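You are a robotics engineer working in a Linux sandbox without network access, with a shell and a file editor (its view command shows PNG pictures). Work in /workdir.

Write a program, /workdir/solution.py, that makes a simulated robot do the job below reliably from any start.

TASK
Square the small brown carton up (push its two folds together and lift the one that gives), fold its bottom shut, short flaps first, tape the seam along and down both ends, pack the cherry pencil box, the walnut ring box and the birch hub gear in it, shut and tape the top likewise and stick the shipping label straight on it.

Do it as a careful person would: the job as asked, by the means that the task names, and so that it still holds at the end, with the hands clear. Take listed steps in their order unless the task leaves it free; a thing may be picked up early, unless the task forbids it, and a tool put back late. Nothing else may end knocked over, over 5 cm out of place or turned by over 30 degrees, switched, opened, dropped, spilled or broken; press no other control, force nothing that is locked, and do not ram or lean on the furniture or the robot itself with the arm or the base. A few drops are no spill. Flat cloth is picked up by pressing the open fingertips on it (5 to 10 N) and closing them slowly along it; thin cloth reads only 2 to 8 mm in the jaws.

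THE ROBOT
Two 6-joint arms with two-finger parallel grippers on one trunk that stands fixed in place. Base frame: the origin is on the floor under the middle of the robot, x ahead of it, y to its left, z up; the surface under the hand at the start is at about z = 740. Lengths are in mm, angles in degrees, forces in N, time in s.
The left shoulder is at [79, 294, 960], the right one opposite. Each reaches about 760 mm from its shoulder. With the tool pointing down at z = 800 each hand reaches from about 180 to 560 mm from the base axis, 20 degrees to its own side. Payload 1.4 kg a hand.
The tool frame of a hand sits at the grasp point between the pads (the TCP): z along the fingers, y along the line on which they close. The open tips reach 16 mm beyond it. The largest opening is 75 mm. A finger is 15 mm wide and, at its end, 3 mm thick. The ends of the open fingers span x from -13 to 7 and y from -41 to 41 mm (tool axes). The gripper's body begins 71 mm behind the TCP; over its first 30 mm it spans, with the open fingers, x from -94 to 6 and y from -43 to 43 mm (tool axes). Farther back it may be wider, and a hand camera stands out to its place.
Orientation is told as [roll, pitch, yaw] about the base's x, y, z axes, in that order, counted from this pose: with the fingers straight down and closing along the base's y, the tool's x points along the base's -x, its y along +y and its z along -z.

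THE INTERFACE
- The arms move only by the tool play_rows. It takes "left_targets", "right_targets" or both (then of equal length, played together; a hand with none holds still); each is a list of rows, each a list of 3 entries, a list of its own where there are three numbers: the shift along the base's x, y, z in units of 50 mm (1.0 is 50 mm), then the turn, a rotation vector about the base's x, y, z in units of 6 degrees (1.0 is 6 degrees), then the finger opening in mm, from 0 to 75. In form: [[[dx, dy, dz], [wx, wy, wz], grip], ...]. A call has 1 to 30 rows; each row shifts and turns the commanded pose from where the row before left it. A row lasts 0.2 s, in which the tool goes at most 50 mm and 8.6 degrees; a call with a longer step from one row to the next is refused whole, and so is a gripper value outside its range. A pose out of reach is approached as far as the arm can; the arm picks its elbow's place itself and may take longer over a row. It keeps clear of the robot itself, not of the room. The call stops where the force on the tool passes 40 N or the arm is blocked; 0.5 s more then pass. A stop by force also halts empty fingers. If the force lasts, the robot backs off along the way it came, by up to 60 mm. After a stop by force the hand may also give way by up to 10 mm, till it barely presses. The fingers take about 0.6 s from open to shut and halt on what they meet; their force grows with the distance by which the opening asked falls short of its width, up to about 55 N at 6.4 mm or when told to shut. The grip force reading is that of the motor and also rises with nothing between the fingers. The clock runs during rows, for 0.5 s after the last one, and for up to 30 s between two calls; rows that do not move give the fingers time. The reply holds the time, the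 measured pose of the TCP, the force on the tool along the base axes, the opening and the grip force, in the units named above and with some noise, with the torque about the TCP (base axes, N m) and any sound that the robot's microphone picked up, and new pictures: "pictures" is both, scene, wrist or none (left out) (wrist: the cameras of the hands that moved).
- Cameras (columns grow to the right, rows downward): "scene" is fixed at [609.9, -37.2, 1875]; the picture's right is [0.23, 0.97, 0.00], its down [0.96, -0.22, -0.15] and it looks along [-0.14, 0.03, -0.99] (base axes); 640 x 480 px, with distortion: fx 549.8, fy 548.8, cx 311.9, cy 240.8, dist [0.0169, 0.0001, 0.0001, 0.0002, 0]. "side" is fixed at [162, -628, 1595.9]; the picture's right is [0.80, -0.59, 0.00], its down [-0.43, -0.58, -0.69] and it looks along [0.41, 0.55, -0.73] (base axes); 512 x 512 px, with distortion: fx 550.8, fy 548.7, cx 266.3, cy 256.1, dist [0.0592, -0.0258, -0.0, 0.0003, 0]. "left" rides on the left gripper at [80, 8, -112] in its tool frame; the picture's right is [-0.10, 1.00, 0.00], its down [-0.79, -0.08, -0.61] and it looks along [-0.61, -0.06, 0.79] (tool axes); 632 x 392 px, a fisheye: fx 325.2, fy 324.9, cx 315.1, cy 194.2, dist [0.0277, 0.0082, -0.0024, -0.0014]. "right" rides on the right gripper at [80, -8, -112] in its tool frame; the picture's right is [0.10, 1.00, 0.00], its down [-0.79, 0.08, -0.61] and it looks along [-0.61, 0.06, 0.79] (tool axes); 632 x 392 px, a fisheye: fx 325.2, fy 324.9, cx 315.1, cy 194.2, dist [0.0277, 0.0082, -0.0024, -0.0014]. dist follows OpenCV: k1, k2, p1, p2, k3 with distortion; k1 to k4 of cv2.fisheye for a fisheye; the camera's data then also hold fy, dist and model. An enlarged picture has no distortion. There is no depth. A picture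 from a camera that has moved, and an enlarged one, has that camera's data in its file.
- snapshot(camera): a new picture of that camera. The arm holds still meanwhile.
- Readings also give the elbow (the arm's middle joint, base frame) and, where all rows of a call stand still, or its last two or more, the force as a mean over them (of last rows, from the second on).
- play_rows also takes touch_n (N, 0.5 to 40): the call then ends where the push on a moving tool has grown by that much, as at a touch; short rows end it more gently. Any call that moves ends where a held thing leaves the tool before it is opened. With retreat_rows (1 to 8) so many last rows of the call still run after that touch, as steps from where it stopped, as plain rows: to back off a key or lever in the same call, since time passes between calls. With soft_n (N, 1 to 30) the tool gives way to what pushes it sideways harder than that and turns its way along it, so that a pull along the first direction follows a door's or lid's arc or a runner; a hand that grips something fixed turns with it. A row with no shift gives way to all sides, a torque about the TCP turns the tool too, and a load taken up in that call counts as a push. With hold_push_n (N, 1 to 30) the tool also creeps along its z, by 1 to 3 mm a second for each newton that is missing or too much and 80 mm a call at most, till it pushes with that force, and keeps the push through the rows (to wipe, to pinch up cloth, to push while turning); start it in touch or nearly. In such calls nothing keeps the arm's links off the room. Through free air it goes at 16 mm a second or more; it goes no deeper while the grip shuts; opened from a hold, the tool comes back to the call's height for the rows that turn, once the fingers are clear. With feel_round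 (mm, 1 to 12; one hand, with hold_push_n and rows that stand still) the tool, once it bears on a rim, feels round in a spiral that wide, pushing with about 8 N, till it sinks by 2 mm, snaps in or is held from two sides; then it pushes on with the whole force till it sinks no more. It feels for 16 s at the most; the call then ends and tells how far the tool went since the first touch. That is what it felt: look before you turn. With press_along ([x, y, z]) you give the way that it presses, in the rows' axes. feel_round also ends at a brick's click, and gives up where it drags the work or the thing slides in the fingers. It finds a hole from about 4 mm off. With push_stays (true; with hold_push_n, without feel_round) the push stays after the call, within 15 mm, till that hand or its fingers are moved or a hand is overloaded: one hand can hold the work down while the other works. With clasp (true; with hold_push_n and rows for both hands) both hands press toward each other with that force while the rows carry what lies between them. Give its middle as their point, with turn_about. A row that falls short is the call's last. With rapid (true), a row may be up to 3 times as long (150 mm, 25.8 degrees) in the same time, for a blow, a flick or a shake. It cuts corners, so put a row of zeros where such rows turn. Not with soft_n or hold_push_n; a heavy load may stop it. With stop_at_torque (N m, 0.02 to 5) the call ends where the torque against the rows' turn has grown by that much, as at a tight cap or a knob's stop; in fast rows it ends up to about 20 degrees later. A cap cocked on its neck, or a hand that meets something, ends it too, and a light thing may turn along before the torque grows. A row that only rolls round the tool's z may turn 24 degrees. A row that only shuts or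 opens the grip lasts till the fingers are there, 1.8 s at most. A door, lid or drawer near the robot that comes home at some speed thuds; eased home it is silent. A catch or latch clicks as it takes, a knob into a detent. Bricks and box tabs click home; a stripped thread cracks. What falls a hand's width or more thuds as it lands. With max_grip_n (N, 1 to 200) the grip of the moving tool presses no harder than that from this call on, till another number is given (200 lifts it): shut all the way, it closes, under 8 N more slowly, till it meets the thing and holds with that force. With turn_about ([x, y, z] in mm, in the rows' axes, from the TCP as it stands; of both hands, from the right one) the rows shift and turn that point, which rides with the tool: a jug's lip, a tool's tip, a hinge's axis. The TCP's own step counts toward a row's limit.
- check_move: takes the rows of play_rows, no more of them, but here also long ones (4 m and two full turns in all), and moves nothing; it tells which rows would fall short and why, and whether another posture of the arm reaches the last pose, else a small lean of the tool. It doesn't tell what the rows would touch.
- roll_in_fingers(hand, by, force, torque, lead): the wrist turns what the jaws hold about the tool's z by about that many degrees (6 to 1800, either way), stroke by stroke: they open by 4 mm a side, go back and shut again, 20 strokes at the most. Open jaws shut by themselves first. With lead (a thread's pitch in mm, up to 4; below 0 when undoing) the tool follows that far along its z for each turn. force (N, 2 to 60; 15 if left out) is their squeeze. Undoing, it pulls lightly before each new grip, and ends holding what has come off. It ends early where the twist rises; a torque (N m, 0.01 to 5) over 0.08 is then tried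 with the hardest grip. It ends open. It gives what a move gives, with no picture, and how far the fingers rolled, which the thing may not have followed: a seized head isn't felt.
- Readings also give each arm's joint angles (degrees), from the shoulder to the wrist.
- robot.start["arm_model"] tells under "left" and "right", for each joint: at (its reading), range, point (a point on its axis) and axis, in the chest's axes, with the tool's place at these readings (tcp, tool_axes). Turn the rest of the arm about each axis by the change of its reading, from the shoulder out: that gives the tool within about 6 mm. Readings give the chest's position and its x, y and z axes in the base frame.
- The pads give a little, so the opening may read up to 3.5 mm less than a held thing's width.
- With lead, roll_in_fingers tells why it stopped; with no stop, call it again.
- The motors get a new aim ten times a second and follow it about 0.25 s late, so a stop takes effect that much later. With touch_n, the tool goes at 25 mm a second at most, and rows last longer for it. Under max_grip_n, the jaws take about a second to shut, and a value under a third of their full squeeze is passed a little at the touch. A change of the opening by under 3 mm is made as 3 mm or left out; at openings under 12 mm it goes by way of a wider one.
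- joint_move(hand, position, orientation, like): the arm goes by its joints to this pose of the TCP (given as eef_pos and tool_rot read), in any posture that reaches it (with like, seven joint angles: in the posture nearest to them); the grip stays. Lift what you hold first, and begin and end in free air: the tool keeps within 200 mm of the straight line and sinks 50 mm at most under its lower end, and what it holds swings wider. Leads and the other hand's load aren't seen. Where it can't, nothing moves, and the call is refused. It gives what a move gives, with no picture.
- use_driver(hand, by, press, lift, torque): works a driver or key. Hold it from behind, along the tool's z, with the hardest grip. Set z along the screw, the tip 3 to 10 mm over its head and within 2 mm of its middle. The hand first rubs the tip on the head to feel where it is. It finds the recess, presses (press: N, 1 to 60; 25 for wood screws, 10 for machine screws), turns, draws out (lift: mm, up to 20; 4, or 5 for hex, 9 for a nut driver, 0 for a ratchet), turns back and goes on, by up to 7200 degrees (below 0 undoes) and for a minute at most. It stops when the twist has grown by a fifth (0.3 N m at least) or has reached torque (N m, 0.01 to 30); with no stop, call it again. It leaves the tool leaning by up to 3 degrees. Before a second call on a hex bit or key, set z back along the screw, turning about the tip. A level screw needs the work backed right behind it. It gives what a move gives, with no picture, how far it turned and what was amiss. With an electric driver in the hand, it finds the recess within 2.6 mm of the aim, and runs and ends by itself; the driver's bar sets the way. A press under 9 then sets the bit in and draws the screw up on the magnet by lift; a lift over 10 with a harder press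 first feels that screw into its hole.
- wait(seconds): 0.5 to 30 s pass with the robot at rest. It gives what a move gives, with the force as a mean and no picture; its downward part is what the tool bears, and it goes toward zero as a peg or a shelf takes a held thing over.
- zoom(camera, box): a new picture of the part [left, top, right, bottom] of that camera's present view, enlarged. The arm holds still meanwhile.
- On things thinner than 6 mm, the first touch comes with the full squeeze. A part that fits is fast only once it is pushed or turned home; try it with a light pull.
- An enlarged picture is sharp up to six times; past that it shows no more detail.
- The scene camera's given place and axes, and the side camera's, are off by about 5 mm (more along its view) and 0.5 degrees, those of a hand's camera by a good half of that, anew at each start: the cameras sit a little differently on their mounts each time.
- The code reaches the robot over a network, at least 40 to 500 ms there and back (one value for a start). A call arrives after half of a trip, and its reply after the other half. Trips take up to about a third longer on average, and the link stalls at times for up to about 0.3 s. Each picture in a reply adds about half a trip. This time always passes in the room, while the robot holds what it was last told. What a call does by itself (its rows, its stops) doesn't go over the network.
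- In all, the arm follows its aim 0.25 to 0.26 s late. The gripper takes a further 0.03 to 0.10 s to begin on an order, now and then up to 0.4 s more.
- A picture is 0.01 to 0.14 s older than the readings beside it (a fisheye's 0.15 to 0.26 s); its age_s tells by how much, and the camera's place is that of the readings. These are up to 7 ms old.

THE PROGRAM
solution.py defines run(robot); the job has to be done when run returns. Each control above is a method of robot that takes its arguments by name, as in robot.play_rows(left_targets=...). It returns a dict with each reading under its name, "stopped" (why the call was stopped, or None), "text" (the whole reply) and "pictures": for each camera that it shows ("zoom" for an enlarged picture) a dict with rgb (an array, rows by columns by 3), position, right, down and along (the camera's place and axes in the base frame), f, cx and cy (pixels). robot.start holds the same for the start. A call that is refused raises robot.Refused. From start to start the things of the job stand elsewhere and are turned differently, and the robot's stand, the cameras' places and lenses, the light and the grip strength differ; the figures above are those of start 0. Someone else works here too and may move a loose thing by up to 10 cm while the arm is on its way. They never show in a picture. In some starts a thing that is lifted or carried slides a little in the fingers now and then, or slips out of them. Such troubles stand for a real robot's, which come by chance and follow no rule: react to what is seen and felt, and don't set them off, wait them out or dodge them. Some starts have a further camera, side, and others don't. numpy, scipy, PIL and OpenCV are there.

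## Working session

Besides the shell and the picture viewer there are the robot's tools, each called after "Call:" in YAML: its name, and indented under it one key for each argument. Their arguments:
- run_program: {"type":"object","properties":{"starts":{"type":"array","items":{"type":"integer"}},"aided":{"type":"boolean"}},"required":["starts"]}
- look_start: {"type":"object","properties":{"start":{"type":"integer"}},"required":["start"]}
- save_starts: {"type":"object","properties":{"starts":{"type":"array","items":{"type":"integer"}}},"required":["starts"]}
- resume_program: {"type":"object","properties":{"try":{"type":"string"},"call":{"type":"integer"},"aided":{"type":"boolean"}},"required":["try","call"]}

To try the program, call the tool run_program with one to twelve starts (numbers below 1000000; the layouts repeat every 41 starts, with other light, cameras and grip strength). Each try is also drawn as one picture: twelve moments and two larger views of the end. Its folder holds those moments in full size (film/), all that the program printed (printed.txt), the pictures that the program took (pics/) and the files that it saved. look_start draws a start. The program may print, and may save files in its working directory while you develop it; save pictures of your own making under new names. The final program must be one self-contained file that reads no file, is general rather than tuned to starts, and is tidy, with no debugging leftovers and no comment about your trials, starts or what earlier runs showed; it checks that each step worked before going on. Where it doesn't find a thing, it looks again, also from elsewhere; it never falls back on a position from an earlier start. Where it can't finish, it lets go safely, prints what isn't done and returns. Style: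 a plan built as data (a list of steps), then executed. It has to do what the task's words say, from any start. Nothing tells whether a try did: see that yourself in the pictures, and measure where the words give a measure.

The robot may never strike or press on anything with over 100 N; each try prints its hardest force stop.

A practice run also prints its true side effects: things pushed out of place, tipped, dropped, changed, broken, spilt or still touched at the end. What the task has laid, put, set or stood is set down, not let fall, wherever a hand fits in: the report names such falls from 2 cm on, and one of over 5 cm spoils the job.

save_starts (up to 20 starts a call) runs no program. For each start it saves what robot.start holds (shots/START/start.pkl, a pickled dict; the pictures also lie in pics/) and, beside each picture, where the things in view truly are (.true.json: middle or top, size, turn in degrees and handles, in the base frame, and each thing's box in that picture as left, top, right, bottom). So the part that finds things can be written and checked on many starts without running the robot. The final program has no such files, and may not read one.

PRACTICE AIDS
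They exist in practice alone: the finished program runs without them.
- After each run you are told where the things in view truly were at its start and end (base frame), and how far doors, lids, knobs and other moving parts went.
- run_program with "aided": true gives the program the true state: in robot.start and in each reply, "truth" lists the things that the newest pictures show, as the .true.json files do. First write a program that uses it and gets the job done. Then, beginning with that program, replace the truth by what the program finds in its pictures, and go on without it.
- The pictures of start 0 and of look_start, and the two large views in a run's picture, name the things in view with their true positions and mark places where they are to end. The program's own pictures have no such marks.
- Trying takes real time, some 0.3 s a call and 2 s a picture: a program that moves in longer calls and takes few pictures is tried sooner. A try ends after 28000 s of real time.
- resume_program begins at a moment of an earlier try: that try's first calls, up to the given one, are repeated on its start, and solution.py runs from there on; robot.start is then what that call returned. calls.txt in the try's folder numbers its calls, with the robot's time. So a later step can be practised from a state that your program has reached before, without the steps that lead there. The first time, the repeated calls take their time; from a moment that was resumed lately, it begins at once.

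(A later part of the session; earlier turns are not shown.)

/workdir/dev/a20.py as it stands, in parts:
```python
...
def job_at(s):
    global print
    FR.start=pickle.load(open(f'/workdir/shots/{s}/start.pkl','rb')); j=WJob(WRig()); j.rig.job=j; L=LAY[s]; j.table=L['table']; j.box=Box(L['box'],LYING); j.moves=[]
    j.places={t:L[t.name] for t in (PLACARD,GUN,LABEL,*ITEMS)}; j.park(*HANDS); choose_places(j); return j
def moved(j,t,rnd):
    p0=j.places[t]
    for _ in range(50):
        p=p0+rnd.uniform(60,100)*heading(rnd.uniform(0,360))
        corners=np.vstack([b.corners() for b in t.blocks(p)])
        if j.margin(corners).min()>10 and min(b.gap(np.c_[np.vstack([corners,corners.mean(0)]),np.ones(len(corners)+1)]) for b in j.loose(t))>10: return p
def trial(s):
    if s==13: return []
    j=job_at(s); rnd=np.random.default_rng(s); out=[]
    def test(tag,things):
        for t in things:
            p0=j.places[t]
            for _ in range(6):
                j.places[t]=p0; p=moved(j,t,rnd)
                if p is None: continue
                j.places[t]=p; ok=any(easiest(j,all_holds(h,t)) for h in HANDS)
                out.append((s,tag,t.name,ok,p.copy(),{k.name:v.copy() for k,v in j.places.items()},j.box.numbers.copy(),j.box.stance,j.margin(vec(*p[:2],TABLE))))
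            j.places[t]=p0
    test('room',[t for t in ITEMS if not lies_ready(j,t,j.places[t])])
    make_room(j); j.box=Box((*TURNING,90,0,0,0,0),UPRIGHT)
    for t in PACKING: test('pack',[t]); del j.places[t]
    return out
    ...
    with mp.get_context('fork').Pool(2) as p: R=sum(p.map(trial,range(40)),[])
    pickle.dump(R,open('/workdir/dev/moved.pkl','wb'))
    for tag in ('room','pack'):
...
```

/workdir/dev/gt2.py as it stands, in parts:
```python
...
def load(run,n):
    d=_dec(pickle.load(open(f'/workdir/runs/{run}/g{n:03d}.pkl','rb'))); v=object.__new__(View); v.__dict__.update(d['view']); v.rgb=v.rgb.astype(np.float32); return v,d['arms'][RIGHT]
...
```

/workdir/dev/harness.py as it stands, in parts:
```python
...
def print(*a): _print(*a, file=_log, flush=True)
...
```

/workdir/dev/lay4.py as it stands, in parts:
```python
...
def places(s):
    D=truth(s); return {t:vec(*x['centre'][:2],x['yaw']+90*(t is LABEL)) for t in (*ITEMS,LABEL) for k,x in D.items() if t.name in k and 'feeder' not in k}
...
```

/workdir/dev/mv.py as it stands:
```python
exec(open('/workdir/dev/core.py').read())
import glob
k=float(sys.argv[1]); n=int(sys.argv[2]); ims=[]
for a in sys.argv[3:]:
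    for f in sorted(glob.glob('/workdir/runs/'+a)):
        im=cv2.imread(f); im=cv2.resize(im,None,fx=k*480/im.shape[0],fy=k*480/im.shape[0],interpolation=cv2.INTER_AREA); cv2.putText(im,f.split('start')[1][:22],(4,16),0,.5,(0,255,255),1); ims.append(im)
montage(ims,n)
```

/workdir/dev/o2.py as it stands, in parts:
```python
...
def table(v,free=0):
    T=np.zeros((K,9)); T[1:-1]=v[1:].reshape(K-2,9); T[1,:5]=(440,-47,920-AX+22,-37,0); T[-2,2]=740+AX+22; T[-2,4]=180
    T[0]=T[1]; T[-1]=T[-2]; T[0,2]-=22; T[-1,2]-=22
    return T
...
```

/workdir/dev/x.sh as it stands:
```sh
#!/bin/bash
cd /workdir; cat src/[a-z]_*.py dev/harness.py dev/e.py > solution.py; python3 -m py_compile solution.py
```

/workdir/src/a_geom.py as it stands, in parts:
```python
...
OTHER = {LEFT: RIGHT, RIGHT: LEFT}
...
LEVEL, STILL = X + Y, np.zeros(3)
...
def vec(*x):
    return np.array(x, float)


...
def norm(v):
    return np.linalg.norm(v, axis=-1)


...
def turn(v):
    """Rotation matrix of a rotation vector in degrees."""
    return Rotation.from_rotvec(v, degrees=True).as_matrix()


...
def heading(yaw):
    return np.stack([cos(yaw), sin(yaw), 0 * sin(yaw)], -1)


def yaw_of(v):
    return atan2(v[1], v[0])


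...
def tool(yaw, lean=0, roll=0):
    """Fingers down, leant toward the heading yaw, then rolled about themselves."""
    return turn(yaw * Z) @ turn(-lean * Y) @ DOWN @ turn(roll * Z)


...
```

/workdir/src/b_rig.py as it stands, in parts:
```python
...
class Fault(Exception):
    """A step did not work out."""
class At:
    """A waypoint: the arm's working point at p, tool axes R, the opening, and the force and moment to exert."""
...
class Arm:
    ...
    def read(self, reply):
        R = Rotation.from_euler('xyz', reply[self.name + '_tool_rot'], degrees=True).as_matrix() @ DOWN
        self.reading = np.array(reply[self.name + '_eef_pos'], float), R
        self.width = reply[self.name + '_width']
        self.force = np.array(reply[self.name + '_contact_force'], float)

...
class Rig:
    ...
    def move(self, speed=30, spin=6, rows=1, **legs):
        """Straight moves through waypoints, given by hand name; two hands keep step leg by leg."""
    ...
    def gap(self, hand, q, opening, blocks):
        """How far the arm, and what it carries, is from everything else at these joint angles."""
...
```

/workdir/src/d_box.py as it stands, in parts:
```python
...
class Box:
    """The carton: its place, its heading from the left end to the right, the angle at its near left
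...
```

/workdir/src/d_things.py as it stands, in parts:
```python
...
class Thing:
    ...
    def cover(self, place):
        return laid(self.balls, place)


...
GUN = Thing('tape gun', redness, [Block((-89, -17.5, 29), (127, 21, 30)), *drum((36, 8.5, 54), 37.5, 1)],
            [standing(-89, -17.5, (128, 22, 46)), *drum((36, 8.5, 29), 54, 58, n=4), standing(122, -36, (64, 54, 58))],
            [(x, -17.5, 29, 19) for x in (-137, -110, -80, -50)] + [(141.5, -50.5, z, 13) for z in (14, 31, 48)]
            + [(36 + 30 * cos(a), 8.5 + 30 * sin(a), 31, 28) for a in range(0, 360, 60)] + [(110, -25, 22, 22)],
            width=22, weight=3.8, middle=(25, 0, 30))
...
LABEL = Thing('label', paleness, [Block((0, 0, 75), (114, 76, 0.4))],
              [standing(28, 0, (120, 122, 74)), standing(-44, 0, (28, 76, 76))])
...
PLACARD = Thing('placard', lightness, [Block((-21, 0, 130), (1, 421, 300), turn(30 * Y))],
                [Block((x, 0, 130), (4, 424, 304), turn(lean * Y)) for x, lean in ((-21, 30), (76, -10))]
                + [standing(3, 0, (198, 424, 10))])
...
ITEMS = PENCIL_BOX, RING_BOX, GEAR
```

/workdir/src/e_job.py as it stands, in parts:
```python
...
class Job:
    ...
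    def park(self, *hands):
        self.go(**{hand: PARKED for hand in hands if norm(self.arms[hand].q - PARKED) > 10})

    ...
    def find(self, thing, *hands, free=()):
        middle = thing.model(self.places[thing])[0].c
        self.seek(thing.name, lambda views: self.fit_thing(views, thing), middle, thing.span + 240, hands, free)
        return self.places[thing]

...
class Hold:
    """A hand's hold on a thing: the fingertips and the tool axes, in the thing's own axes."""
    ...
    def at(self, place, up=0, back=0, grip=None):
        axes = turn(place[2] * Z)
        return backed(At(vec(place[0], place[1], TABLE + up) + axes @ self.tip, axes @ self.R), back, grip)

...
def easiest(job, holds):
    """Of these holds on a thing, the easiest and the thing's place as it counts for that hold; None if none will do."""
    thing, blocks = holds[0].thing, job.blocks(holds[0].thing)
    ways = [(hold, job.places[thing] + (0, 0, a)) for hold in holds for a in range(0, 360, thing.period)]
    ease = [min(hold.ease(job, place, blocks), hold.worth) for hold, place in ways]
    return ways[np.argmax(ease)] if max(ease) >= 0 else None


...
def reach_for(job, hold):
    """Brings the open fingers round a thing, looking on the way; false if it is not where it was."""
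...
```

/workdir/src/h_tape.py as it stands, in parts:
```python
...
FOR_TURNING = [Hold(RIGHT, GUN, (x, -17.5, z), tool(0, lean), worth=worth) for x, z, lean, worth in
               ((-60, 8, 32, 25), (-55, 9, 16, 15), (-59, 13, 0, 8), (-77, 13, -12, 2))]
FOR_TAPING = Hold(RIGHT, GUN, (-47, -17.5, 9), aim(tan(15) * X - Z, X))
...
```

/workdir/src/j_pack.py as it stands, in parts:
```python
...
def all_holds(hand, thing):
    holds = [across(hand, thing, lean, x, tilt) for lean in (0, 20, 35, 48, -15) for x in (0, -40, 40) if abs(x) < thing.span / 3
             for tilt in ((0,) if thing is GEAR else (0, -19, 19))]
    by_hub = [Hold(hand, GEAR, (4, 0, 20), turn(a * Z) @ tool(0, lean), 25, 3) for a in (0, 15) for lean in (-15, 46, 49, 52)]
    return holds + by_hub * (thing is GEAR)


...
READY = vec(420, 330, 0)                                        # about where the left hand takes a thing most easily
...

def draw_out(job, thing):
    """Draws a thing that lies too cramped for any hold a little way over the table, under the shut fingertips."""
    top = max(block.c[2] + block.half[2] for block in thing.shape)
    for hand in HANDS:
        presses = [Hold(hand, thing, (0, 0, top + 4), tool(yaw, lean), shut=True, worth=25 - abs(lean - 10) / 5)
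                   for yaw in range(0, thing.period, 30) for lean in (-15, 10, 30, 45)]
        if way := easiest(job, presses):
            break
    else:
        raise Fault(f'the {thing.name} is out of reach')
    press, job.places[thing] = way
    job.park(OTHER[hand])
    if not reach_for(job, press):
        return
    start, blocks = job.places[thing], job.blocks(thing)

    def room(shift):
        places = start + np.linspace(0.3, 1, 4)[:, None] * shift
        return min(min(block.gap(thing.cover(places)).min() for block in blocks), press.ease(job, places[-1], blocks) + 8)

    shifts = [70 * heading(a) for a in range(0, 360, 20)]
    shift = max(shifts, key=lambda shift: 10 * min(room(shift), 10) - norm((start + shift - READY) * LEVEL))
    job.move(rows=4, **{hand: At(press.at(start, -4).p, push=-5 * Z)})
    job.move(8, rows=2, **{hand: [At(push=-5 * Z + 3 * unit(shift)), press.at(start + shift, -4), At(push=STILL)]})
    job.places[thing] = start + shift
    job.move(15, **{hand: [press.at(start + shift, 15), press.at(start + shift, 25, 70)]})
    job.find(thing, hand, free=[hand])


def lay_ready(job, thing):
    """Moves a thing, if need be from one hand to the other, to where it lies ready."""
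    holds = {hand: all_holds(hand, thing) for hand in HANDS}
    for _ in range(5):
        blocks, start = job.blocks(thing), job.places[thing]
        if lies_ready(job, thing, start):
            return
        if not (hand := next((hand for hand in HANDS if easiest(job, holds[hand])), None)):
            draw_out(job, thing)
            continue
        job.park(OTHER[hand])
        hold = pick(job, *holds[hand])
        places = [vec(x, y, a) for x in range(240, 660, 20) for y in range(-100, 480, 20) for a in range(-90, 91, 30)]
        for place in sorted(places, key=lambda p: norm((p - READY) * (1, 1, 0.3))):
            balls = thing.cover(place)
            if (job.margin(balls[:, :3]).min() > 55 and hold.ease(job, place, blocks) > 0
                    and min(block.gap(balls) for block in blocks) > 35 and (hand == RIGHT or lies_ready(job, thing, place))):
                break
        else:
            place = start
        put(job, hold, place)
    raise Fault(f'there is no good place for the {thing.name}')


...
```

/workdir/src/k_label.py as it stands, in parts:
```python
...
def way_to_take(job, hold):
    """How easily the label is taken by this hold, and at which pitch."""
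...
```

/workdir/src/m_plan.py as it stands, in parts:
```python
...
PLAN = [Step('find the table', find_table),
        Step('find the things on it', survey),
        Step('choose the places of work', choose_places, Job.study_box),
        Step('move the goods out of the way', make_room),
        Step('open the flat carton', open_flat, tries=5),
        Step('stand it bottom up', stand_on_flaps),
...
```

```bash
cd /workdir && grep -vE "^    " runs/108_start100/log.txt | sed 's/cnt=.*|s|=[0-9.]*//' | cut -c1-150; grep moved runs/108_start100/log.txt
```

```text
== draw pencil box [519.3 447.2 126.8]
[47] pencil box True [518.5 448.8 306.7] d=[-0.8 1.6 -0.1]  true [523.0, 449.0, 757.0] -53.0
[53] pencil box True [518.1 448.1 306.6] d=[-0.4 -0.7 -0.1]  true [523.0, 449.0, 757.0] -53.0
[66] pencil box True [486.6 394.7 306.6] d=[3.4 7.3 0.1]  true [491.0, 395.0, 757.0] -54.0
   moved [-32.7 -52.5 0]
== draw ring box [584.9 312.2 66.5]
[70] ring box True [584.1 313.7 335.7] d=[-0.9 1.5 -0.8]  true [588.0, 313.0, 760.0] 156.0
[76] ring box True [585.2 312.8 335.4] d=[1.1 -0.9 -0.3]  true [588.0, 313.0, 760.0] 156.0
[84] ring box True [628.6 362.7 333.6] d=[8.4 -10.7 -1.7]  true [632.0, 361.0, 760.0] 155.0
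   moved [43.7 50.5 0]
== draw hub gear [640.7 195.1 21.8]
[88] hub gear True [638.3 199.6 351.5] d=[-2.5 4.5 -0.3]  true [643.0, 196.0, 754.0] 112.0
[96] hub gear True [638.6 198.7 351.6] d=[0.3 -1 0.1]  true [643.0, 196.0, 754.0] 112.0
[104] hub gear True [634.9 199.6 351.9] d=[50 -44.1 0.2]  true [639.0, 199.0, 754.0] 112.0
   moved [-5.8 4.5 0]
== draw pencil box [486.6 394.7 306.6]
[108] pencil box True [486.6 395 306.4] d=[0 0.3 -0.3]  true [491.0, 395.0, 757.0] -54.0
[116] pencil box True [487.7 394.4 306.2] d=[1.1 -0.6 -0.2]  true [491.0, 395.0, 757.0] -54.0
[124] pencil box True [430.2 373.8 306.7] d=[8.3 3.4 0.5]  true [434.0, 374.0, 757.0] -53.0
   moved [-56.4 -20.9 0]
== draw ring box [628.6 362.7 333.6]
[128] ring box True [628.2 362.1 334.1] d=[-0.4 -0.6 0.5]  true [632.0, 361.0, 760.0] 155.0
[136] ring box True [628.3 360.9 334.9] d=[0.2 -1.2 0.7]  true [632.0, 361.0, 760.0] 155.0
[149] ring box True [563.1 351.8 334.5] d=[4.8 -9.1 -0.4]  true [567.0, 351.0, 760.0] 155.0
   moved [-65.4 -10.9 0]
== draw hub gear [634.9 199.6 351.9]
[153] hub gear True [634.4 201.8 351.6] d=[-0.5 2.2 -0.3]  true [639.0, 199.0, 754.0] 112.0
[163] hub gear True [634.8 202 351.4] d=[0.4 0.2 -0.2]  true [639.0, 199.0, 754.0] 112.0
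[173] hub gear True [630.4 203.6 352.4] d=[49.2 -43.4 1]  true [634.0, 204.0, 754.0] 112.0
   moved [-4.5 4 0]
   moved [-32.7 -52.5 0]
   moved [43.7 50.5 0]
   moved [-5.8 4.5 0]
   moved [-56.4 -20.9 0]
   moved [-65.4 -10.9 0]
   moved [-4.5 4 0]
```

```bash
cd /workdir && python3 - <<'E'
p='src/j_pack.py'; s=open(p).read()
a=s.index('def draw_out'); b=s.index('def lay_ready')
s=s[:a]+'''def way_out(job, thing):
    """A free way over the table for a thing, and the shut fingertips on the thing, behind its middle, that can draw it."""
    start, blocks = job.places[thing], job.blocks(thing)
    own, top = turn(-start[2] * Z), (2 * thing.shape[0].c[2] + 4) * Z

    def liking(way):
        room = min(block.gap(thing.cover(start + far * way)) for block in blocks for far in (20, 45, 70))
        return 10 * min(room, 10) - norm((start + 70 * way - READY) * LEVEL)

    for way in sorted(heading(np.arange(0, 360, 20)), key=liking, reverse=True)[:6]:
        presses = [Hold(hand, thing, own @ (top - 18 * way), own @ tool(yaw, lean), worth=25 - abs(lean - 10) / 5, shut=True)
                   for hand in HANDS for yaw in range(-90, 91, 30) for lean in (-15, 10, 30, 45)]
        ease = [min(press.worth, *(press.ease(job, start + far * way, blocks) for far in (0, 70))) for press in presses]
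        if max(ease) >= 0:
            return way, presses[np.argmax(ease)]
    raise Fault(f'the {thing.name} is out of reach')


def draw_out(job, thing):
    """Draws a thing that lies too cramped for any hold a little way over the table."""
    way, press = way_out(job, thing)
    hand = press.hand
    job.park(OTHER[hand])
    if reach_for(job, press):
        start, end = job.places[thing], job.places[thing] + 70 * way
        job.move(rows=4, **{hand: At(press.at(start, -4).p, push=-5 * Z)})
        job.move(8, rows=2, **{hand: [At(push=3 * way - 5 * Z), At(press.at(end, -4).p), At(push=STILL)]})
        job.places[thing] = end
        job.move(15, **{hand: [press.at(end, 25), press.at(end, 25, 70)]})
        job.find(thing, hand, free=[hand])


'''+s[b:]
open(p,'w').write(s)
E
bash dev/x.sh; cat > dev/a21.py <<'E'
src=open('/workdir/dev/a20.py').read(); exec(src[:src.index("def trial")])
R=pickle.load(open('/workdir/dev/moved.pkl','rb')); TH={t.name:t for t in (*ITEMS,PLACARD,GUN,LABEL)}
cases=[x for x in R if not x[3]]
x=[x for x in R if x[0]==11 and x[1]=='pack' and x[2]=='pencil box'][0]; x=list(x); x[5]=dict(x[5]); x[5]['pencil box']=vec(329,435,1); cases.append(x)
for x in cases:
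    j=job_at(x[0]); j.places={TH[k]:v for k,v in x[5].items()}; j.box=Box(x[6],x[7]); t=TH[x[2]]; t0=time.time(); p=j.places[t]
    try:
        way,press=way_out(j,t); o=f'{press.hand} way {yaw_of(way):.0f} {time.time()-t0:.1f}s'; j.rig.log={}; lay_ready(j,t); o+=f' -> {j.moves} {j.places[t]} {j.rig.log}'
    except Fault as f: o=f'FAULT {f}'
    print(x[0],x[2],p.astype(int),o)
E
python3 dev/a21.py
```

```text
19 ring box [185 193 105] FAULT the ring box is out of reach
19 ring box [184 252 105] FAULT the ring box is out of reach
28 ring box [176 211  75] FAULT the ring box is out of reach
28 ring box [176  88  75] FAULT the ring box is out of reach
33 ring box [157 195 173] FAULT the ring box is out of reach
35 hub gear [ 712   27 -149] FAULT the hub gear is out of reach
39 pencil box [ 659  106 -101] left way 140 0.1s -> ['pencL[420,320,0]'] [420. 320.   0.] {'': {'l:penc': -1}}
11 pencil box [329 435   1] left way -40 0.1s -> [] [382.6 390.    1. ] {'': {'l:penc': -1}}
```

Call:
resume_program:
  try: "107_start100"
  call: 43
  aided: true

```text
start 100: the program ran to its end; ended at 288 s after 132 calls; force stops 0; side effects: none; picture: runs/109_start100/film.png
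truly, at the start (base frame, mm): small brown carton middle [461.0, 125.0, 742.0], turned -55.0 degrees; cherry pencil box middle [523.0, 449.0, 757.0], turned -53.0 degrees; small brown carton inside top [424.0, 99.0, 818.0], turned -55.0 degrees; walnut ring box middle [588.0, 313.0, 760.0], turned 156.0 degrees; birch hub gear middle [643.0, 196.0, 754.0], turned 112.0 degrees; shipping label middle [596.0, -261.0, 815.0], turned -78.0 degrees; small brown carton front bottom flap middle [388.0, 73.0, 742.0], turned to 0.0 degrees (shut 90.0, open 0.0); small brown carton left bottom flap middle [371.0, 104.0, 748.0], turned to 0.0 degrees (shut 90.0, open 0.0); small brown carton left wall middle [441.0, 153.0, 748.0], turned to 2.0 degrees (shut 90.0, open 0.0); small brown carton back bottom flap middle [475.0, -49.0, 751.0], turned to 0.0 degrees (shut 90.0, open 0.0); small brown carton left top flap middle [510.0, 202.0, 748.0], turned to 0.0 degrees (shut 90.0, open 0.0); small brown carton right bottom flap middle [498.0, -76.0, 744.0], turned to -0.0 degrees (shut 90.0, open 0.0); small brown carton front top flap middle [533.0, 176.0, 742.0], turned to 0.0 degrees (shut 90.0, open 0.0); small brown carton back wall middle [547.0, 2.0, 751.0], turned to 178.0 degrees (shut 90.0, open 0.0); small brown carton right wall middle [568.0, -27.0, 744.0], turned to 2.0 degrees (shut 90.0, open 0.0); small brown carton back top flap middle [620.0, 53.0, 751.0], turned to 0.0 degrees (shut 90.0, open 0.0)
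truly, at the end (base frame, mm): small brown carton middle [461.0, 125.0, 742.0], turned -55.0 degrees; cherry pencil box middle [417.0, 362.0, 757.0], turned -54.0 degrees; small brown carton inside top [424.0, 99.0, 818.0], turned -55.0 degrees; walnut ring box middle [543.0, 354.0, 760.0], turned 155.0 degrees; birch hub gear middle [614.0, 310.0, 754.0], turned 126.0 degrees; shipping label middle [596.0, -261.0, 815.0], turned -78.0 degrees; small brown carton left top flap middle [510.0, 202.0, 748.0], turned to 0.0 degrees (shut 90.0, open 0.0); small brown carton front top flap middle [533.0, 176.0, 742.0], turned to 0.0 degrees (shut 90.0, open 0.0); small brown carton left wall middle [441.0, 153.0, 748.0], turned to 2.0 degrees (shut 90.0, open 0.0); small brown carton back top flap middle [620.0, 53.0, 751.0], turned to 0.0 degrees (shut 90.0, open 0.0); small brown carton left bottom flap middle [371.0, 104.0, 748.0], turned to 0.0 degrees (shut 90.0, open 0.0); small brown carton front bottom flap middle [388.0, 73.0, 742.0], turned to 0.0 degrees (shut 90.0, open 0.0); small brown carton right top flap middle [637.0, 23.0, 744.0], turned to -0.0 degrees (shut 90.0, open 0.0); carton leaflet middle [829.0, 117.0, 873.0], turned -86.0 degrees; small brown carton back wall middle [547.0, 2.0, 751.0], turned to 178.0 degrees (shut 90.0, open 0.0); red tape gun middle [487.0, -419.0, 769.0], turned 6.0 degrees
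truly, parts that move: small brown carton front bottom flap turns from 90 (shut) to 0 (open) degrees: 0 at the start, 0 to 0 on the way, 0 at the end; small brown carton left bottom flap turns from 90 (shut) to 0 (open) degrees: 0 at the start, 0 to 0 on the way, 0 at the end; small brown carton left wall turns from 90 (shut) to 0 (open) degrees: 2 at the start, 2 to 2 on the way, 2 at the end; small brown carton back bottom flap turns from 90 (shut) to 0 (open) degrees: 0 at the start, 0 to 0 on the way, 0 at the end; small brown carton left top flap turns from 90 (shut) to 0 (open) degrees: 0 at the start, 0 to 0 on the way, 0 at the end; small brown carton right bottom flap turns from 90 (shut) to 0 (open) degrees: -0 at the start, -0 to -0 on the way, -0 at the end; small brown carton front top flap turns from 90 (shut) to 0 (open) degrees: 0 at the start, 0 to 0 on the way, 0 at the end; small brown carton back wall turns from 90 (shut) to 0 (open) degrees: 178 at the start, 178 to 178 on the way, 178 at the end
```

```bash
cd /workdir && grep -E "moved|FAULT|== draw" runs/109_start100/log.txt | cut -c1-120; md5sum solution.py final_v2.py
```

```text
== draw pencil box [519.3 447.2 126.8]
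   moved [-49.1 -43 -0]
== draw ring box [584.9 312.2 66.5]
   moved [19.6 67.7 -0]
== draw hub gear [640.7 195.1 21.8]
   moved [-73.7 53 0]
== draw pencil box [470.2 404.2 126.1]
   moved [-56 -43.3 -0]
== draw ring box [604.5 379.9 64.8]
   moved [-64.9 -26.2 -0]
== draw hub gear [567.1 248.1 26.9]
   moved [43 61.4 0]
ffe7fd4ba74f14bbf634921bf21ca764  solution.py
78c31580bc4d5c1b509d25c3a79f1ab4  final_v2.py
```

```bash
cd /workdir && python3 - <<'E'
p='src/j_pack.py'; s=open(p).read()
s=s.replace('''        presses = [Hold(hand, thing, own @ (top - 18 * way), own @ tool(yaw, lean), worth=25 - abs(lean - 10) / 5, shut=True)
                   for hand in HANDS for yaw in range(-90, 91, 30) for lean in (-15, 10, 30, 45)]
''','''        presses = [Hold(hand, thing, own @ (top - 18 * way), own @ tool(yaw, lean, roll), worth=25 - lean / 5, shut=True)
                   for hand in HANDS for yaw in range(0, 360, 30) for lean in (10, 28, 45) for roll in range(0, 360, 90)]
''')
open(p,'w').write(s)
E
bash dev/x.sh; python3 dev/a21.py; cat src/k_label.py; grep -n "^LIMITS" -A2 src/a_geom.py; sed -n '/^def turn_gun/,/^def /p;/^GUN_HOLD/,/^$/p;/^def take_gun/,/^def /p;/^def lay_gun_down/,/^def /p;/^def return_gun/,/^def /p' src/h_tape.py
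```

```text
19 ring box [185 193 105] left way 80 2.2s -> ['ringL[460,400,0]'] [460. 400.   0.] {'': {'l:ring': 0}}
19 ring box [184 252 105] FAULT the ring box is out of reach
28 ring box [176 211  75] FAULT the ring box is out of reach
28 ring box [176  88  75] FAULT the ring box is out of reach
33 ring box [157 195 173] FAULT the ring box is out of reach
35 hub gear [ 712   27 -149] left way 80 1.3s -> ['hubL[380,380,60]'] [380. 380.  60.] {'': {'l:hub ': -16, 'l:plac': 9}}
39 pencil box [ 659  106 -101] left way 140 0.3s -> ['pencL[420,320,0]'] [420. 320.   0.] {'': {'l:penc': -3}}
11 pencil box [329 435   1] left way -40 0.3s -> [] [382.6 390.    1. ] {'': {'l:penc': -1}}

# ----------------------------------------------------------------------------- the label

def on_label(middle, yaw, along, up, grip, pitch, swing, side):
    """The fingers on a label's end. It lies along the heading yaw, and slopes down from them by the pitch."""
    ahead, across = cos(pitch) * heading(yaw) - sin(pitch) * Z, heading(yaw + 90)
    return At(middle + along * heading(yaw) + up * Z,
              aim(cos(swing) * ahead + sin(swing) * across, side * (cos(swing) * across - sin(swing) * ahead)), grip, STILL)


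def peeling(place, pitch, *hold):
    """The way to the label's free end on the feeder, up with that end as the shutting fingers bend it, and off."""
    def at(along, up, grip, steeper=0):
        return on_label(LABEL.model(place)[0].c, place[2], along, up, grip, pitch + steeper, *hold)

    bending = [at(-19 - 25 * cos(t * pitch), 25 * sin(t * pitch), grip) for t, grip in ((0, 34), (0.5, 24), (1, 14))]
    return [backed(at(-44, 25, 34, 7), 60), backed(bending[0], 35), *bending,
            at(-34, 30, 0, 7), at(-18, 65, 0, 17), at(-18, 130, 0, 17)]


def laying(box, across, turned, pitch, *hold):
    """The way down with the hanging label: its far end lands first and stays, the rest follows. Then the way out."""
    def at(along, up, grip):
        return on_label(box.at(0, across, BOARD / 2), box.yaw + turned, along, up, grip, pitch, *hold)

    lands, ends = 100 * sin(pitch + 13), 25 * sin(pitch) - 4
    heights = 150, lands + 15, lands - 5, (lands + ends) / 2, ends + 10, ends
    return [at(57 - np.sqrt(100 ** 2 - min(up, lands) ** 2), up, 0) for up in heights] + [at(-88, ends + 4, 10), at(-95, 70, 10)]


def pinning(box, across, turned, up=0, push=STILL):
    """The left fingertips on the label's far half."""
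    return At(box.at(0, across + 22, BOARD / 2 + 6 + up) + 22 * heading(box.yaw + turned), tool(-90, 54), 0, push)


def way_to_take(job, hold):
    """How easily the label is taken by this hold, and at which pitch."""
    def ease(pitch):
        path = peeling(job.places[LABEL], pitch, *hold)
        return min(job.ease(RIGHT, path, 30, job.blocks(LABEL)), 8) - 0.1 * abs(pitch - 26)

    return max((ease(pitch), pitch) for pitch in range(7, 43, 7))


def way_to_lay(job, hold):
    """How easily the label is laid by this hold, and on which flap, which way round and at which pitch."""
    def ease(across, turned, pitch):
        path, pin = laying(job.box, across, turned, pitch, *hold), pinning(job.box, across, turned)
        apart = gap_between(arm_balls(RIGHT, job.right.joints(path[5]), 10) * (1, 1, 1, 1.5),
                            arm_balls(LEFT, job.left.joints(pin)))
        return min(job.ease(RIGHT, path, 30, job.things() + job.walls()), apart / 2 - 19, 8) - 0.1 * abs(pitch - 26)

    return max((ease(*way), way) for way in itertools.product((-35, 35), (0, 180), (23, 30, 37, 44)))


def label_on_feeder(job):
    feeder = job.places[LABEL]
    seen = job.fit_thing([job.eyes.look(around=LABEL.model(feeder)[0].c, size=350)], LABEL, 0.7)
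    found, job.places[LABEL] = job.places[LABEL], feeder
    return seen and norm(found - feeder) < 20


def carry_label(job):
    """Brings the label over the carton; returns on which flap, which way round and at which pitch to lay it."""
    swing, side = hold = job.label_hold
    way = way_to_lay(job, hold)[1]
    job.right.cargo = np.array([(*(TIP + out * vec(-side * sin(swing), 0, cos(swing))), 42) for out in (25, 65)])
    job.go(right=laying(job.box, *way, *hold)[0])
    return way


def take_label(job):
    """Pinches the label's free end and peels it off; it is too thin to feel, so the feeder must be seen empty."""
    if job.label_hold and job.right.width < 1.2 and not label_on_feeder(job):
        return
    job.find_box(free=HANDS, shear=2)
    ease, hold = max((min(way_to_take(job, hold)[0], way_to_lay(job, hold)[0]) - abs(hold[0]) / 30, hold)
                     for hold in itertools.product(range(-50, 51, 10), (-1, 1)))
    if ease < -12:
        raise Fault('the label is out of reach')
    pitch = way_to_take(job, hold)[1]
    job.go(right=peeling(job.places[LABEL], pitch, *hold)[0])
    job.move(15, right=peeling(job.find(LABEL, RIGHT), pitch, *hold)[1])
    job.rig.settle(RIGHT)
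    with contextlib.suppress(Fault):                    # from this near the camera may see it edge-on
        job.find(LABEL, RIGHT)
    path, job.label_hold = peeling(job.places[LABEL], pitch, *hold), hold
    job.move(6, right=path[2])
    job.rig.settle(RIGHT)
    job.move(3, rows=3, right=path[3:5])
    job.move(rows=5, right=At(grip=0))
    job.move(6, right=path[5:7])
    job.move(15, right=path[7])
    job.rig.rest()
    carry_label(job)
    if label_on_feeder(job):
        raise Fault('the fingers missed the label')


def lay_label(job):
    """The glue clings to the lower finger, so the left hand pins the label down while the right draws away."""
    for _ in range(3):
        across, turned, pitch = carry_label(job)
        before = job.box
        box = job.find_box(RIGHT, shear=2)
        if norm(box.middle - before.middle) < 30:
            break
    path = laying(box, across, turned, pitch, *job.label_hold)
    job.move(10, right=path[1])
    job.rig.settle(RIGHT)
    job.move(5, right=path[2:6])
    job.right.cargo, job.label = None, vec(*box.at(0, across)[:2], box.yaw)
    with contextlib.suppress(Fault):
        job.go(left=backed(pinning(box, across, turned, 15), 45))
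        job.move(10, left=[pinning(box, across, turned, 15), pinning(box, across, turned, 3)])
        job.move(rows=4, left=pinning(box, across, turned, 0, -12 * Z))
    job.rig.rest()
    job.move(rows=4, right=raised(path[5], 3, 10))
    job.move(4, right=path[6])
    job.rig.rest()
    job.move(rows=3, left=At(push=STILL))
    job.move(10, right=path[7], left=raised(backed(job.left.goal, 45), 15))
    job.park(*HANDS)
    find_label(job)


def label_on_top(job, place):
    return [lying(*place, (114, 76, 0.4), job.box.at(0, 0, BOARD / 2)[2])]


def find_label(job):
    model = partial(label_on_top, job)

    def fits(views):
        turned = [job.label + a * Z for a in range(-30, 31, 6)]
        guesses = [search([view], model, turned, grid(80, 5), paleness, 5)[1] for view in views]
        found = job.eyes.locate(views, model, guesses, (8, 8, 5), kind=paleness)
        job.label = job.label if found is None else found
        return found is not None

    job.seek('label', fits, model(job.label)[0].c, 360, (), [RIGHT])


def press_label(job):
    """Presses the label on all along with two fingertips, and measures how straight it lies."""
    def dab(along, up, force=0):
        u = heading(wrap(job.label[2], 180))
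        return At(label_on_top(job, job.label)[0].c + along * u + up * Z,
                  aim(tan(25) * np.cross(Z, u) - Z, -np.cross(Z, u)), 14, -force * Z)

    if job.attempt:
        find_label(job)
    job.go(right=dab(-38, 60))
    for along in (-38, 0, 38):
        job.move(15, right=dab(along, 20))
        job.move(5, right=dab(along, 2))
        job.move(rows=4, right=dab(along, 0, 8))
        job.rig.rest()
        job.move(rows=3, right=dab(along, 20))
    job.move(right=dab(38, 70))
    job.park(RIGHT)
    find_label(job)
    askew = wrap(job.label[2] - job.find_box(free=HANDS, shear=2).yaw, 180)
    print(f'The label is {abs(askew):.1f} degrees off straight.')
94:LIMITS = np.array([[-148, 173], [-88, 118], [20, 175], [-88, 88], [2, 178], [-118, 118]])
95-
96-
def turn_gun(job):
    """Turns the gun on the table, since the wrist cannot roll far enough to take it for taping as it lies."""
    if FOR_TAPING.ease(job, job.places[GUN], job.blocks(GUN)) < 3:
        hold = pick(job, *FOR_TURNING)
        put(job, hold, place_for_gun(job, hold))
        job.park(RIGHT)


def return_gun(job):
def return_gun(job):
    home = job.taken[GUN][0]
    place = with_room(job, GUN, home)
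    if norm(job.places[GUN] - home) > 20:
        ease = [min(hold.ease(job, place, job.blocks(GUN)), 0) for hold in FOR_TURNING]
        put(job, pick(job, *(hold for hold, e in zip(FOR_TURNING, ease) if e > max(ease) - 4)), place)
        job.park(RIGHT)
    if norm(job.find(GUN, free=[RIGHT]) - (home, place)).min() > 20:
        raise Fault('the tape gun does not lie at its place')
    job.park(RIGHT)


def slipped_gun(slip):
def take_gun(job):
    """Hangs the gun beside the carton. The roller must lie flat to lay the tape, so any slip on the way is measured."""
    job.park(RIGHT)
    grasp(job, FOR_TAPING)
    before = gun_in_fingers(job, np.zeros(4), vec(4, 3, 3, 0.3))
    job.right.point = lift(job, FOR_TAPING).in_hand(ROLLER)
    job.go(right=rolling(job, WALL + 35, 45, 0, STILL))
    check_hold(job, FOR_TAPING)
    slip = gun_in_fingers(job, before, vec(1, 0.5, 0.3, 5)) - before
    job.held = slipped_gun(slip + (0, 0, 0, DROOP))
    job.right.point = job.held.in_hand(ROLLER)
    if abs(slip[3]) > 15 or norm(slip[:3]) > 15:
        raise Fault('the tape gun has slipped in the fingers')


def rolling(job, along, up, lean=0, push=None, rocked=(0, 0, 0)):
def lay_gun_down(job):
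    job.move(rows=3, left=At(push=STILL))
    job.draw_back(LEFT, 70)
    job.box = job.box.but(**dict.fromkeys(NUMBERS[4:], 90))
    job.park(LEFT)
    put(job, job.held, job.taken[GUN][-1])
    job.park(RIGHT)


def check_shut(job):
```

Call:
look_start:
  start: 13

```text
clock: 0.0
left_eef_pos: [268.5, -29.9, 981.9]
left_tool_rot: [-1.7, 0.2, -1.2]
left_contact_force: [0.8, 0.5, -0.6]
left_moment: [0.0, -0.03, 0.0]
left_width: 75.0
left_grip_force: 0.0
left_joint angles: [52.1, 32.5, 0.0, 62.3, 84.0, 88.8, 51.0]
left_elbow: [159.0, 171.9, 1182.9]
right_eef_pos: [319.0, -345.0, 975.8]
right_tool_rot: [-1.2, -0.3, 1.1]
right_contact_force: [0.2, -0.4, -0.5]
right_moment: [-0.04, -0.01, -0.01]
right_width: 75.0
right_grip_force: 0.0
right_joint angles: [-7.6, 7.0, 0.0, 98.1, 74.5, 91.1, -8.7]
right_elbow: [112.0, -307.1, 1222.0]
chest position: [0.0, 0.1, 960.1]
chest axes: [[1.0, -0.0002, 0.0], [0.0002, 1.0, 0.0], [0.0, 0.0, 1.0]]
head pan, tilt: [-36.4, 64.3]
pictures: runs/110_start13/pics/000_scene.png, runs/110_start13/pics/000_right.png, runs/110_start13/pics/000_left.png, runs/110_start13/pics/000_side.png
```

```bash
cd /workdir && python3 dev/mv.py 1.15 2 '110_start13/pics/000_scene.png' '110_start13/pics/000_side.png'; sed -n '1,/^def turn_gun/p' src/h_tape.py | head -60
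```

```text
# ----------------------------------------------------------------------------- the tape gun

ROLLER, ROLLER_RADIUS = vec(141.5, -50.5, 31), 12.0
WALL, TOP = LENGTH / 2 + BOARD + ROLLER_RADIUS, BOARD / 2 + ROLLER_RADIUS      # where its middle is as it rolls
DROOP = 1.1                                             # degrees by which the hanging gun tips more than is seen
LEG = 47                                                # how far the tape goes down each end
FOR_TURNING = [Hold(RIGHT, GUN, (x, -17.5, z), tool(0, lean), worth=worth) for x, z, lean, worth in
               ((-60, 8, 32, 25), (-55, 9, 16, 15), (-59, 13, 0, 8), (-77, 13, -12, 2))]
FOR_TAPING = Hold(RIGHT, GUN, (-47, -17.5, 9), aim(tan(15) * X - Z, X))


def place_for_gun(job, hold):
    """The place nearest to the gun's own where the right hand can leave it by this hold and take it for taping."""
    home, others = job.taken[GUN][0], job.blocks(GUN)
    places = [shift + a * Z + home for shift in grid(165, 15) for a in range(0, 91, 6)]

    def cost(place):
        return norm((place - home) * LEVEL + (turn(place[2] * Z) - turn(home[2] * Z)) @ GUN.middle) + (place - home)[2] / 4

    for place in sorted(places, key=cost):
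        if min(h.ease(job, place, []) for h in (FOR_TAPING, hold)) > 3:
            balls = GUN.cover(place)
            if (min(block.gap(balls) for block in others) > 15 and job.margin(balls[:, :3]).min() > 10
                    and min(h.ease(job, place, others) for h in (FOR_TAPING, hold)) > 3):
                return place
    raise Fault('there is no room to turn the tape gun')


def turn_gun(job):
```

View /workdir/dev/t.png

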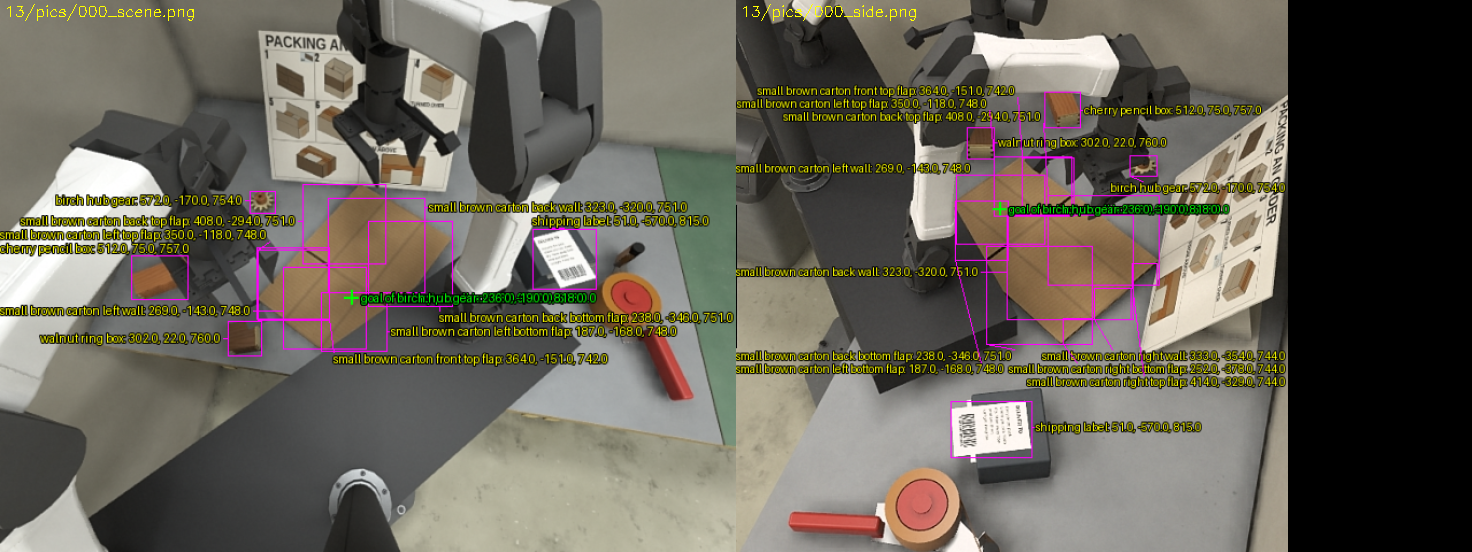

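```bash
cd /workdir && cat > dev/a22.py <<'E'
src=open('/workdir/dev/a20.py').read(); exec(src[:src.index("def trial")])
j=job_at(13); print('opening',j.opening_place,'spot',j.spot)
print('label take', sorted(((round(way_to_take(j,h)[0]),way_to_take(j,h)[1],h) for h in itertools.product(range(-90,91,10),(-1,1))),reverse=True)[:5])
print('gun holds',[round(h.ease(j,j.places[GUN],j.blocks(GUN))) for h in (*FOR_TURNING,FOR_TAPING)])
for t in ITEMS: print(t.name,[bool(easiest(j,all_holds(h,t))) for h in HANDS])
# carton steps alone: no goods, gun and label put at easy places
for t in ITEMS: del j.places[t]
j.places[GUN]=vec(250,-600,-10); j.places[LABEL]=vec(250,-800,-20)
for st in PLAN[4:]:
    if 'pack' in st.text or 'label' in st.text: continue
    try:
        for a in st.actions: j.rig.tag=getattr(a,'func',a).__name__; a(j)
    except Fault as e: print('FAULT',st.text,j.rig.tag,e); break
print(' | '.join(k+' '+' '.join(f'{a}={b}' for a,b in v.items()) for k,v in j.rig.log.items()))
E
python3 dev/a22.py
```

```text
opening [435. -30. -85.] spot [432. -55.]
label take [(5, 42, (0, 1)), (2, 42, (-10, 1)), (-2, 42, (10, 1)), (-11, 42, (-20, 1)), (-12, 42, (20, 1))]
gun holds [-9, 4, 14, 17, -2]
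pencil box [True, True]
ring box [True, True]
hub gear [True, True]
open_flat l:wall=-68 | stand_on_flaps l:wall=-37 | bring_to_turning l:wall=-70 | turn_over l:wall=-72 | bring_to_shutting l:wall=1
```

```bash
cd /workdir && cat src/i_turn.py; grep -n "FORMING\|TURNING" src/*.py | grep -v "FOR_TURNING" | grep -v "^src/i_turn" | cut -c1-170
```

```text
# ----------------------------------------------------------------------------- turning the carton over

TURNING = vec(415, 15, -85)                             # where the carton is turned over and packed
PIVOT, CLASP = 88.0, 9.0                                # how far from its taped bottom it is clasped to swing, and how hard
HANGING = vec(128, 146)                                 # each hand's height for that: the left rides up, the right down
TIP_CORNERS = vec(*itertools.product((-5.5, 5.5), (-1.5, 1.5), (-1.5,)))


def pivots(place, height, rolls, out=0, force=0):
    """A corner of each hand's shut fingertips on an end of the carton; the hands are rolled about the line between them."""
    u, w, poses = heading(place[2]), heading(place[2] + 90), {}
    for hand, up, roll, toward, twist in zip(HANDS, height * np.ones(2), rolls, (45, 34), (0, 25)):
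        inward = SIDE[hand] * u
        R = turn(roll * u) @ aim(tan(toward) * inward - Z, -w) @ turn(twist * Z)
        corner = max(TIP_CORNERS @ R.T, key=inward.dot)
        poses[hand] = At(vec(*place[:2], TABLE + up) - (LENGTH / 2 + BOARD + 2 + out) * inward - corner, R, 0, force * inward)
    return poses


def clasp(job, height, rolls, aside=0):
    """Takes the carton between the fingertips, so far aside from the middle of its ends."""
    def place(box):
        return vec(*box.at(0, aside)[:2], box.yaw)

    held = place(job.approach(lambda box: pivots(place(box), height + 25, rolls, 32), shear=2))
    job.move(10, **pivots(held, height, rolls, 15))
    job.rig.settle(*HANDS)
    job.move(5, **pivots(held, height, rolls))
    job.move(rows=5, **pivots(held, height, rolls, force=CLASP))
    job.rig.rest()
    return held


def carry(job, *poses):
    job.move(12, 4, **together(*poses))
    job.rig.rest()
    if norm(job.left.now.p - job.right.now.p) < LENGTH - 15:
        raise Fault('the carton is not between the fingertips')


def unclasp(job, height, rolls):
    job.move(5, **pivots(TURNING, height - 3, rolls, force=CLASP - 1))
    job.rig.rest()
    job.move(rows=5, **pivots(TURNING, height, rolls))
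    job.move(10, **together(pivots(TURNING, height + 3, rolls, 15), pivots(TURNING, height + 20, rolls, 35)))
    job.box = job.box.but(**dict(zip(NUMBERS, TURNING)))


def bring_to_turning(job):
    def ease(rolls):
        return min(job.ease(hand, [at], 0, []) for height, out in ((120, 0), (145, 32))
                   for hand, at in pivots(job.box.numbers[:3], height, rolls, out).items())

    if job.box.stance == ON_FLAPS and (np.abs(job.box.numbers[:3] - TURNING) > (25, 25, 8)).any():
        rolls = max((vec(left, right) for left in (-3, -10, 5) for right in range(50, 80, 4)), key=ease)
        start = clasp(job, 120, rolls)
        carry(job, *(pivots(start + t * (TURNING - start), 131, rolls + t * ((0, 35) - rolls), force=CLASP) for t in (0, 0.5, 1)))
        unclasp(job, 120, (0, 35))


def tape_is_up(job, hand):
    """Whether the hand's camera sees the tape's colour high on the end before it, rather than low."""
    view = job.eyes.look(hand)
    low, high = (np.median(sample(view.image(tint), view.project(np.array(
        [job.box.at(-SIDE[hand] * (LENGTH / 2 + BOARD), across, up) for across in range(-12, 13, 4)])))) for up in (-82, 56))
    return high > max(low + 0.04, 0.22)


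def turn_over(job):
    """Lifts the carton between two fingertips near its open rim, so that its taped bottom swings down by its weight.
    Rolling the hands against each other frees it where it sticks."""
    start = clasp(job, FLAP + HEIGHT + BOARD - PIVOT, (0, 12), 5)
    carry(job, pivots(start, HANGING, (10, 20), force=CLASP), pivots(TURNING, HANGING, (45, 48), force=CLASP))
    for force in (CLASP, CLASP - 1):
        carry(job, *(pivots(TURNING, HANGING, rolls, force=force) for rolls in ((25, 60), (45, 40), (30, 48))))
    unclasp(job, PIVOT, (30, 48))
    job.box = Box((*TURNING, 90, 0, 0, 0, 0), UPRIGHT)
    job.find_box(*HANDS, shear=3, left=5, right=5)
    if any(tape_is_up(job, hand) for hand in HANDS):
        raise Fault('the carton is still bottom up')
src/f_form.py:4:FORMING = 410, 0, -75                                   # where the tube is stood to be squared
src/f_form.py:111:        box, end = job.box, job.box.but(ON_FLAPS, **dict(zip(NUMBERS, FORMING)))
src/f_form.py:130:    job.box = job.box.but(ON_FLAPS, **dict(zip(NUMBERS, FORMING)))
src/j_pack.py:31:            lying(*FORMING[:2], FORMING[2] + 10, (430, 250, 60)), lying(*TURNING, (330, 220, 60))]
src/j_pack.py:36:    box = job.box if job.box.stance == UPRIGHT else Box((*(TURNING + 15 * Y), 90, 0, 0, 0, 0), UPRIGHT)
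src/j_pack.py:117:    far_off = (np.abs(job.box.numbers[:3] - TURNING) > (25, 25, 8)).any()
src/j_pack.py:119:        shift_box(job, TURNING + (-10, 5, 0))
```

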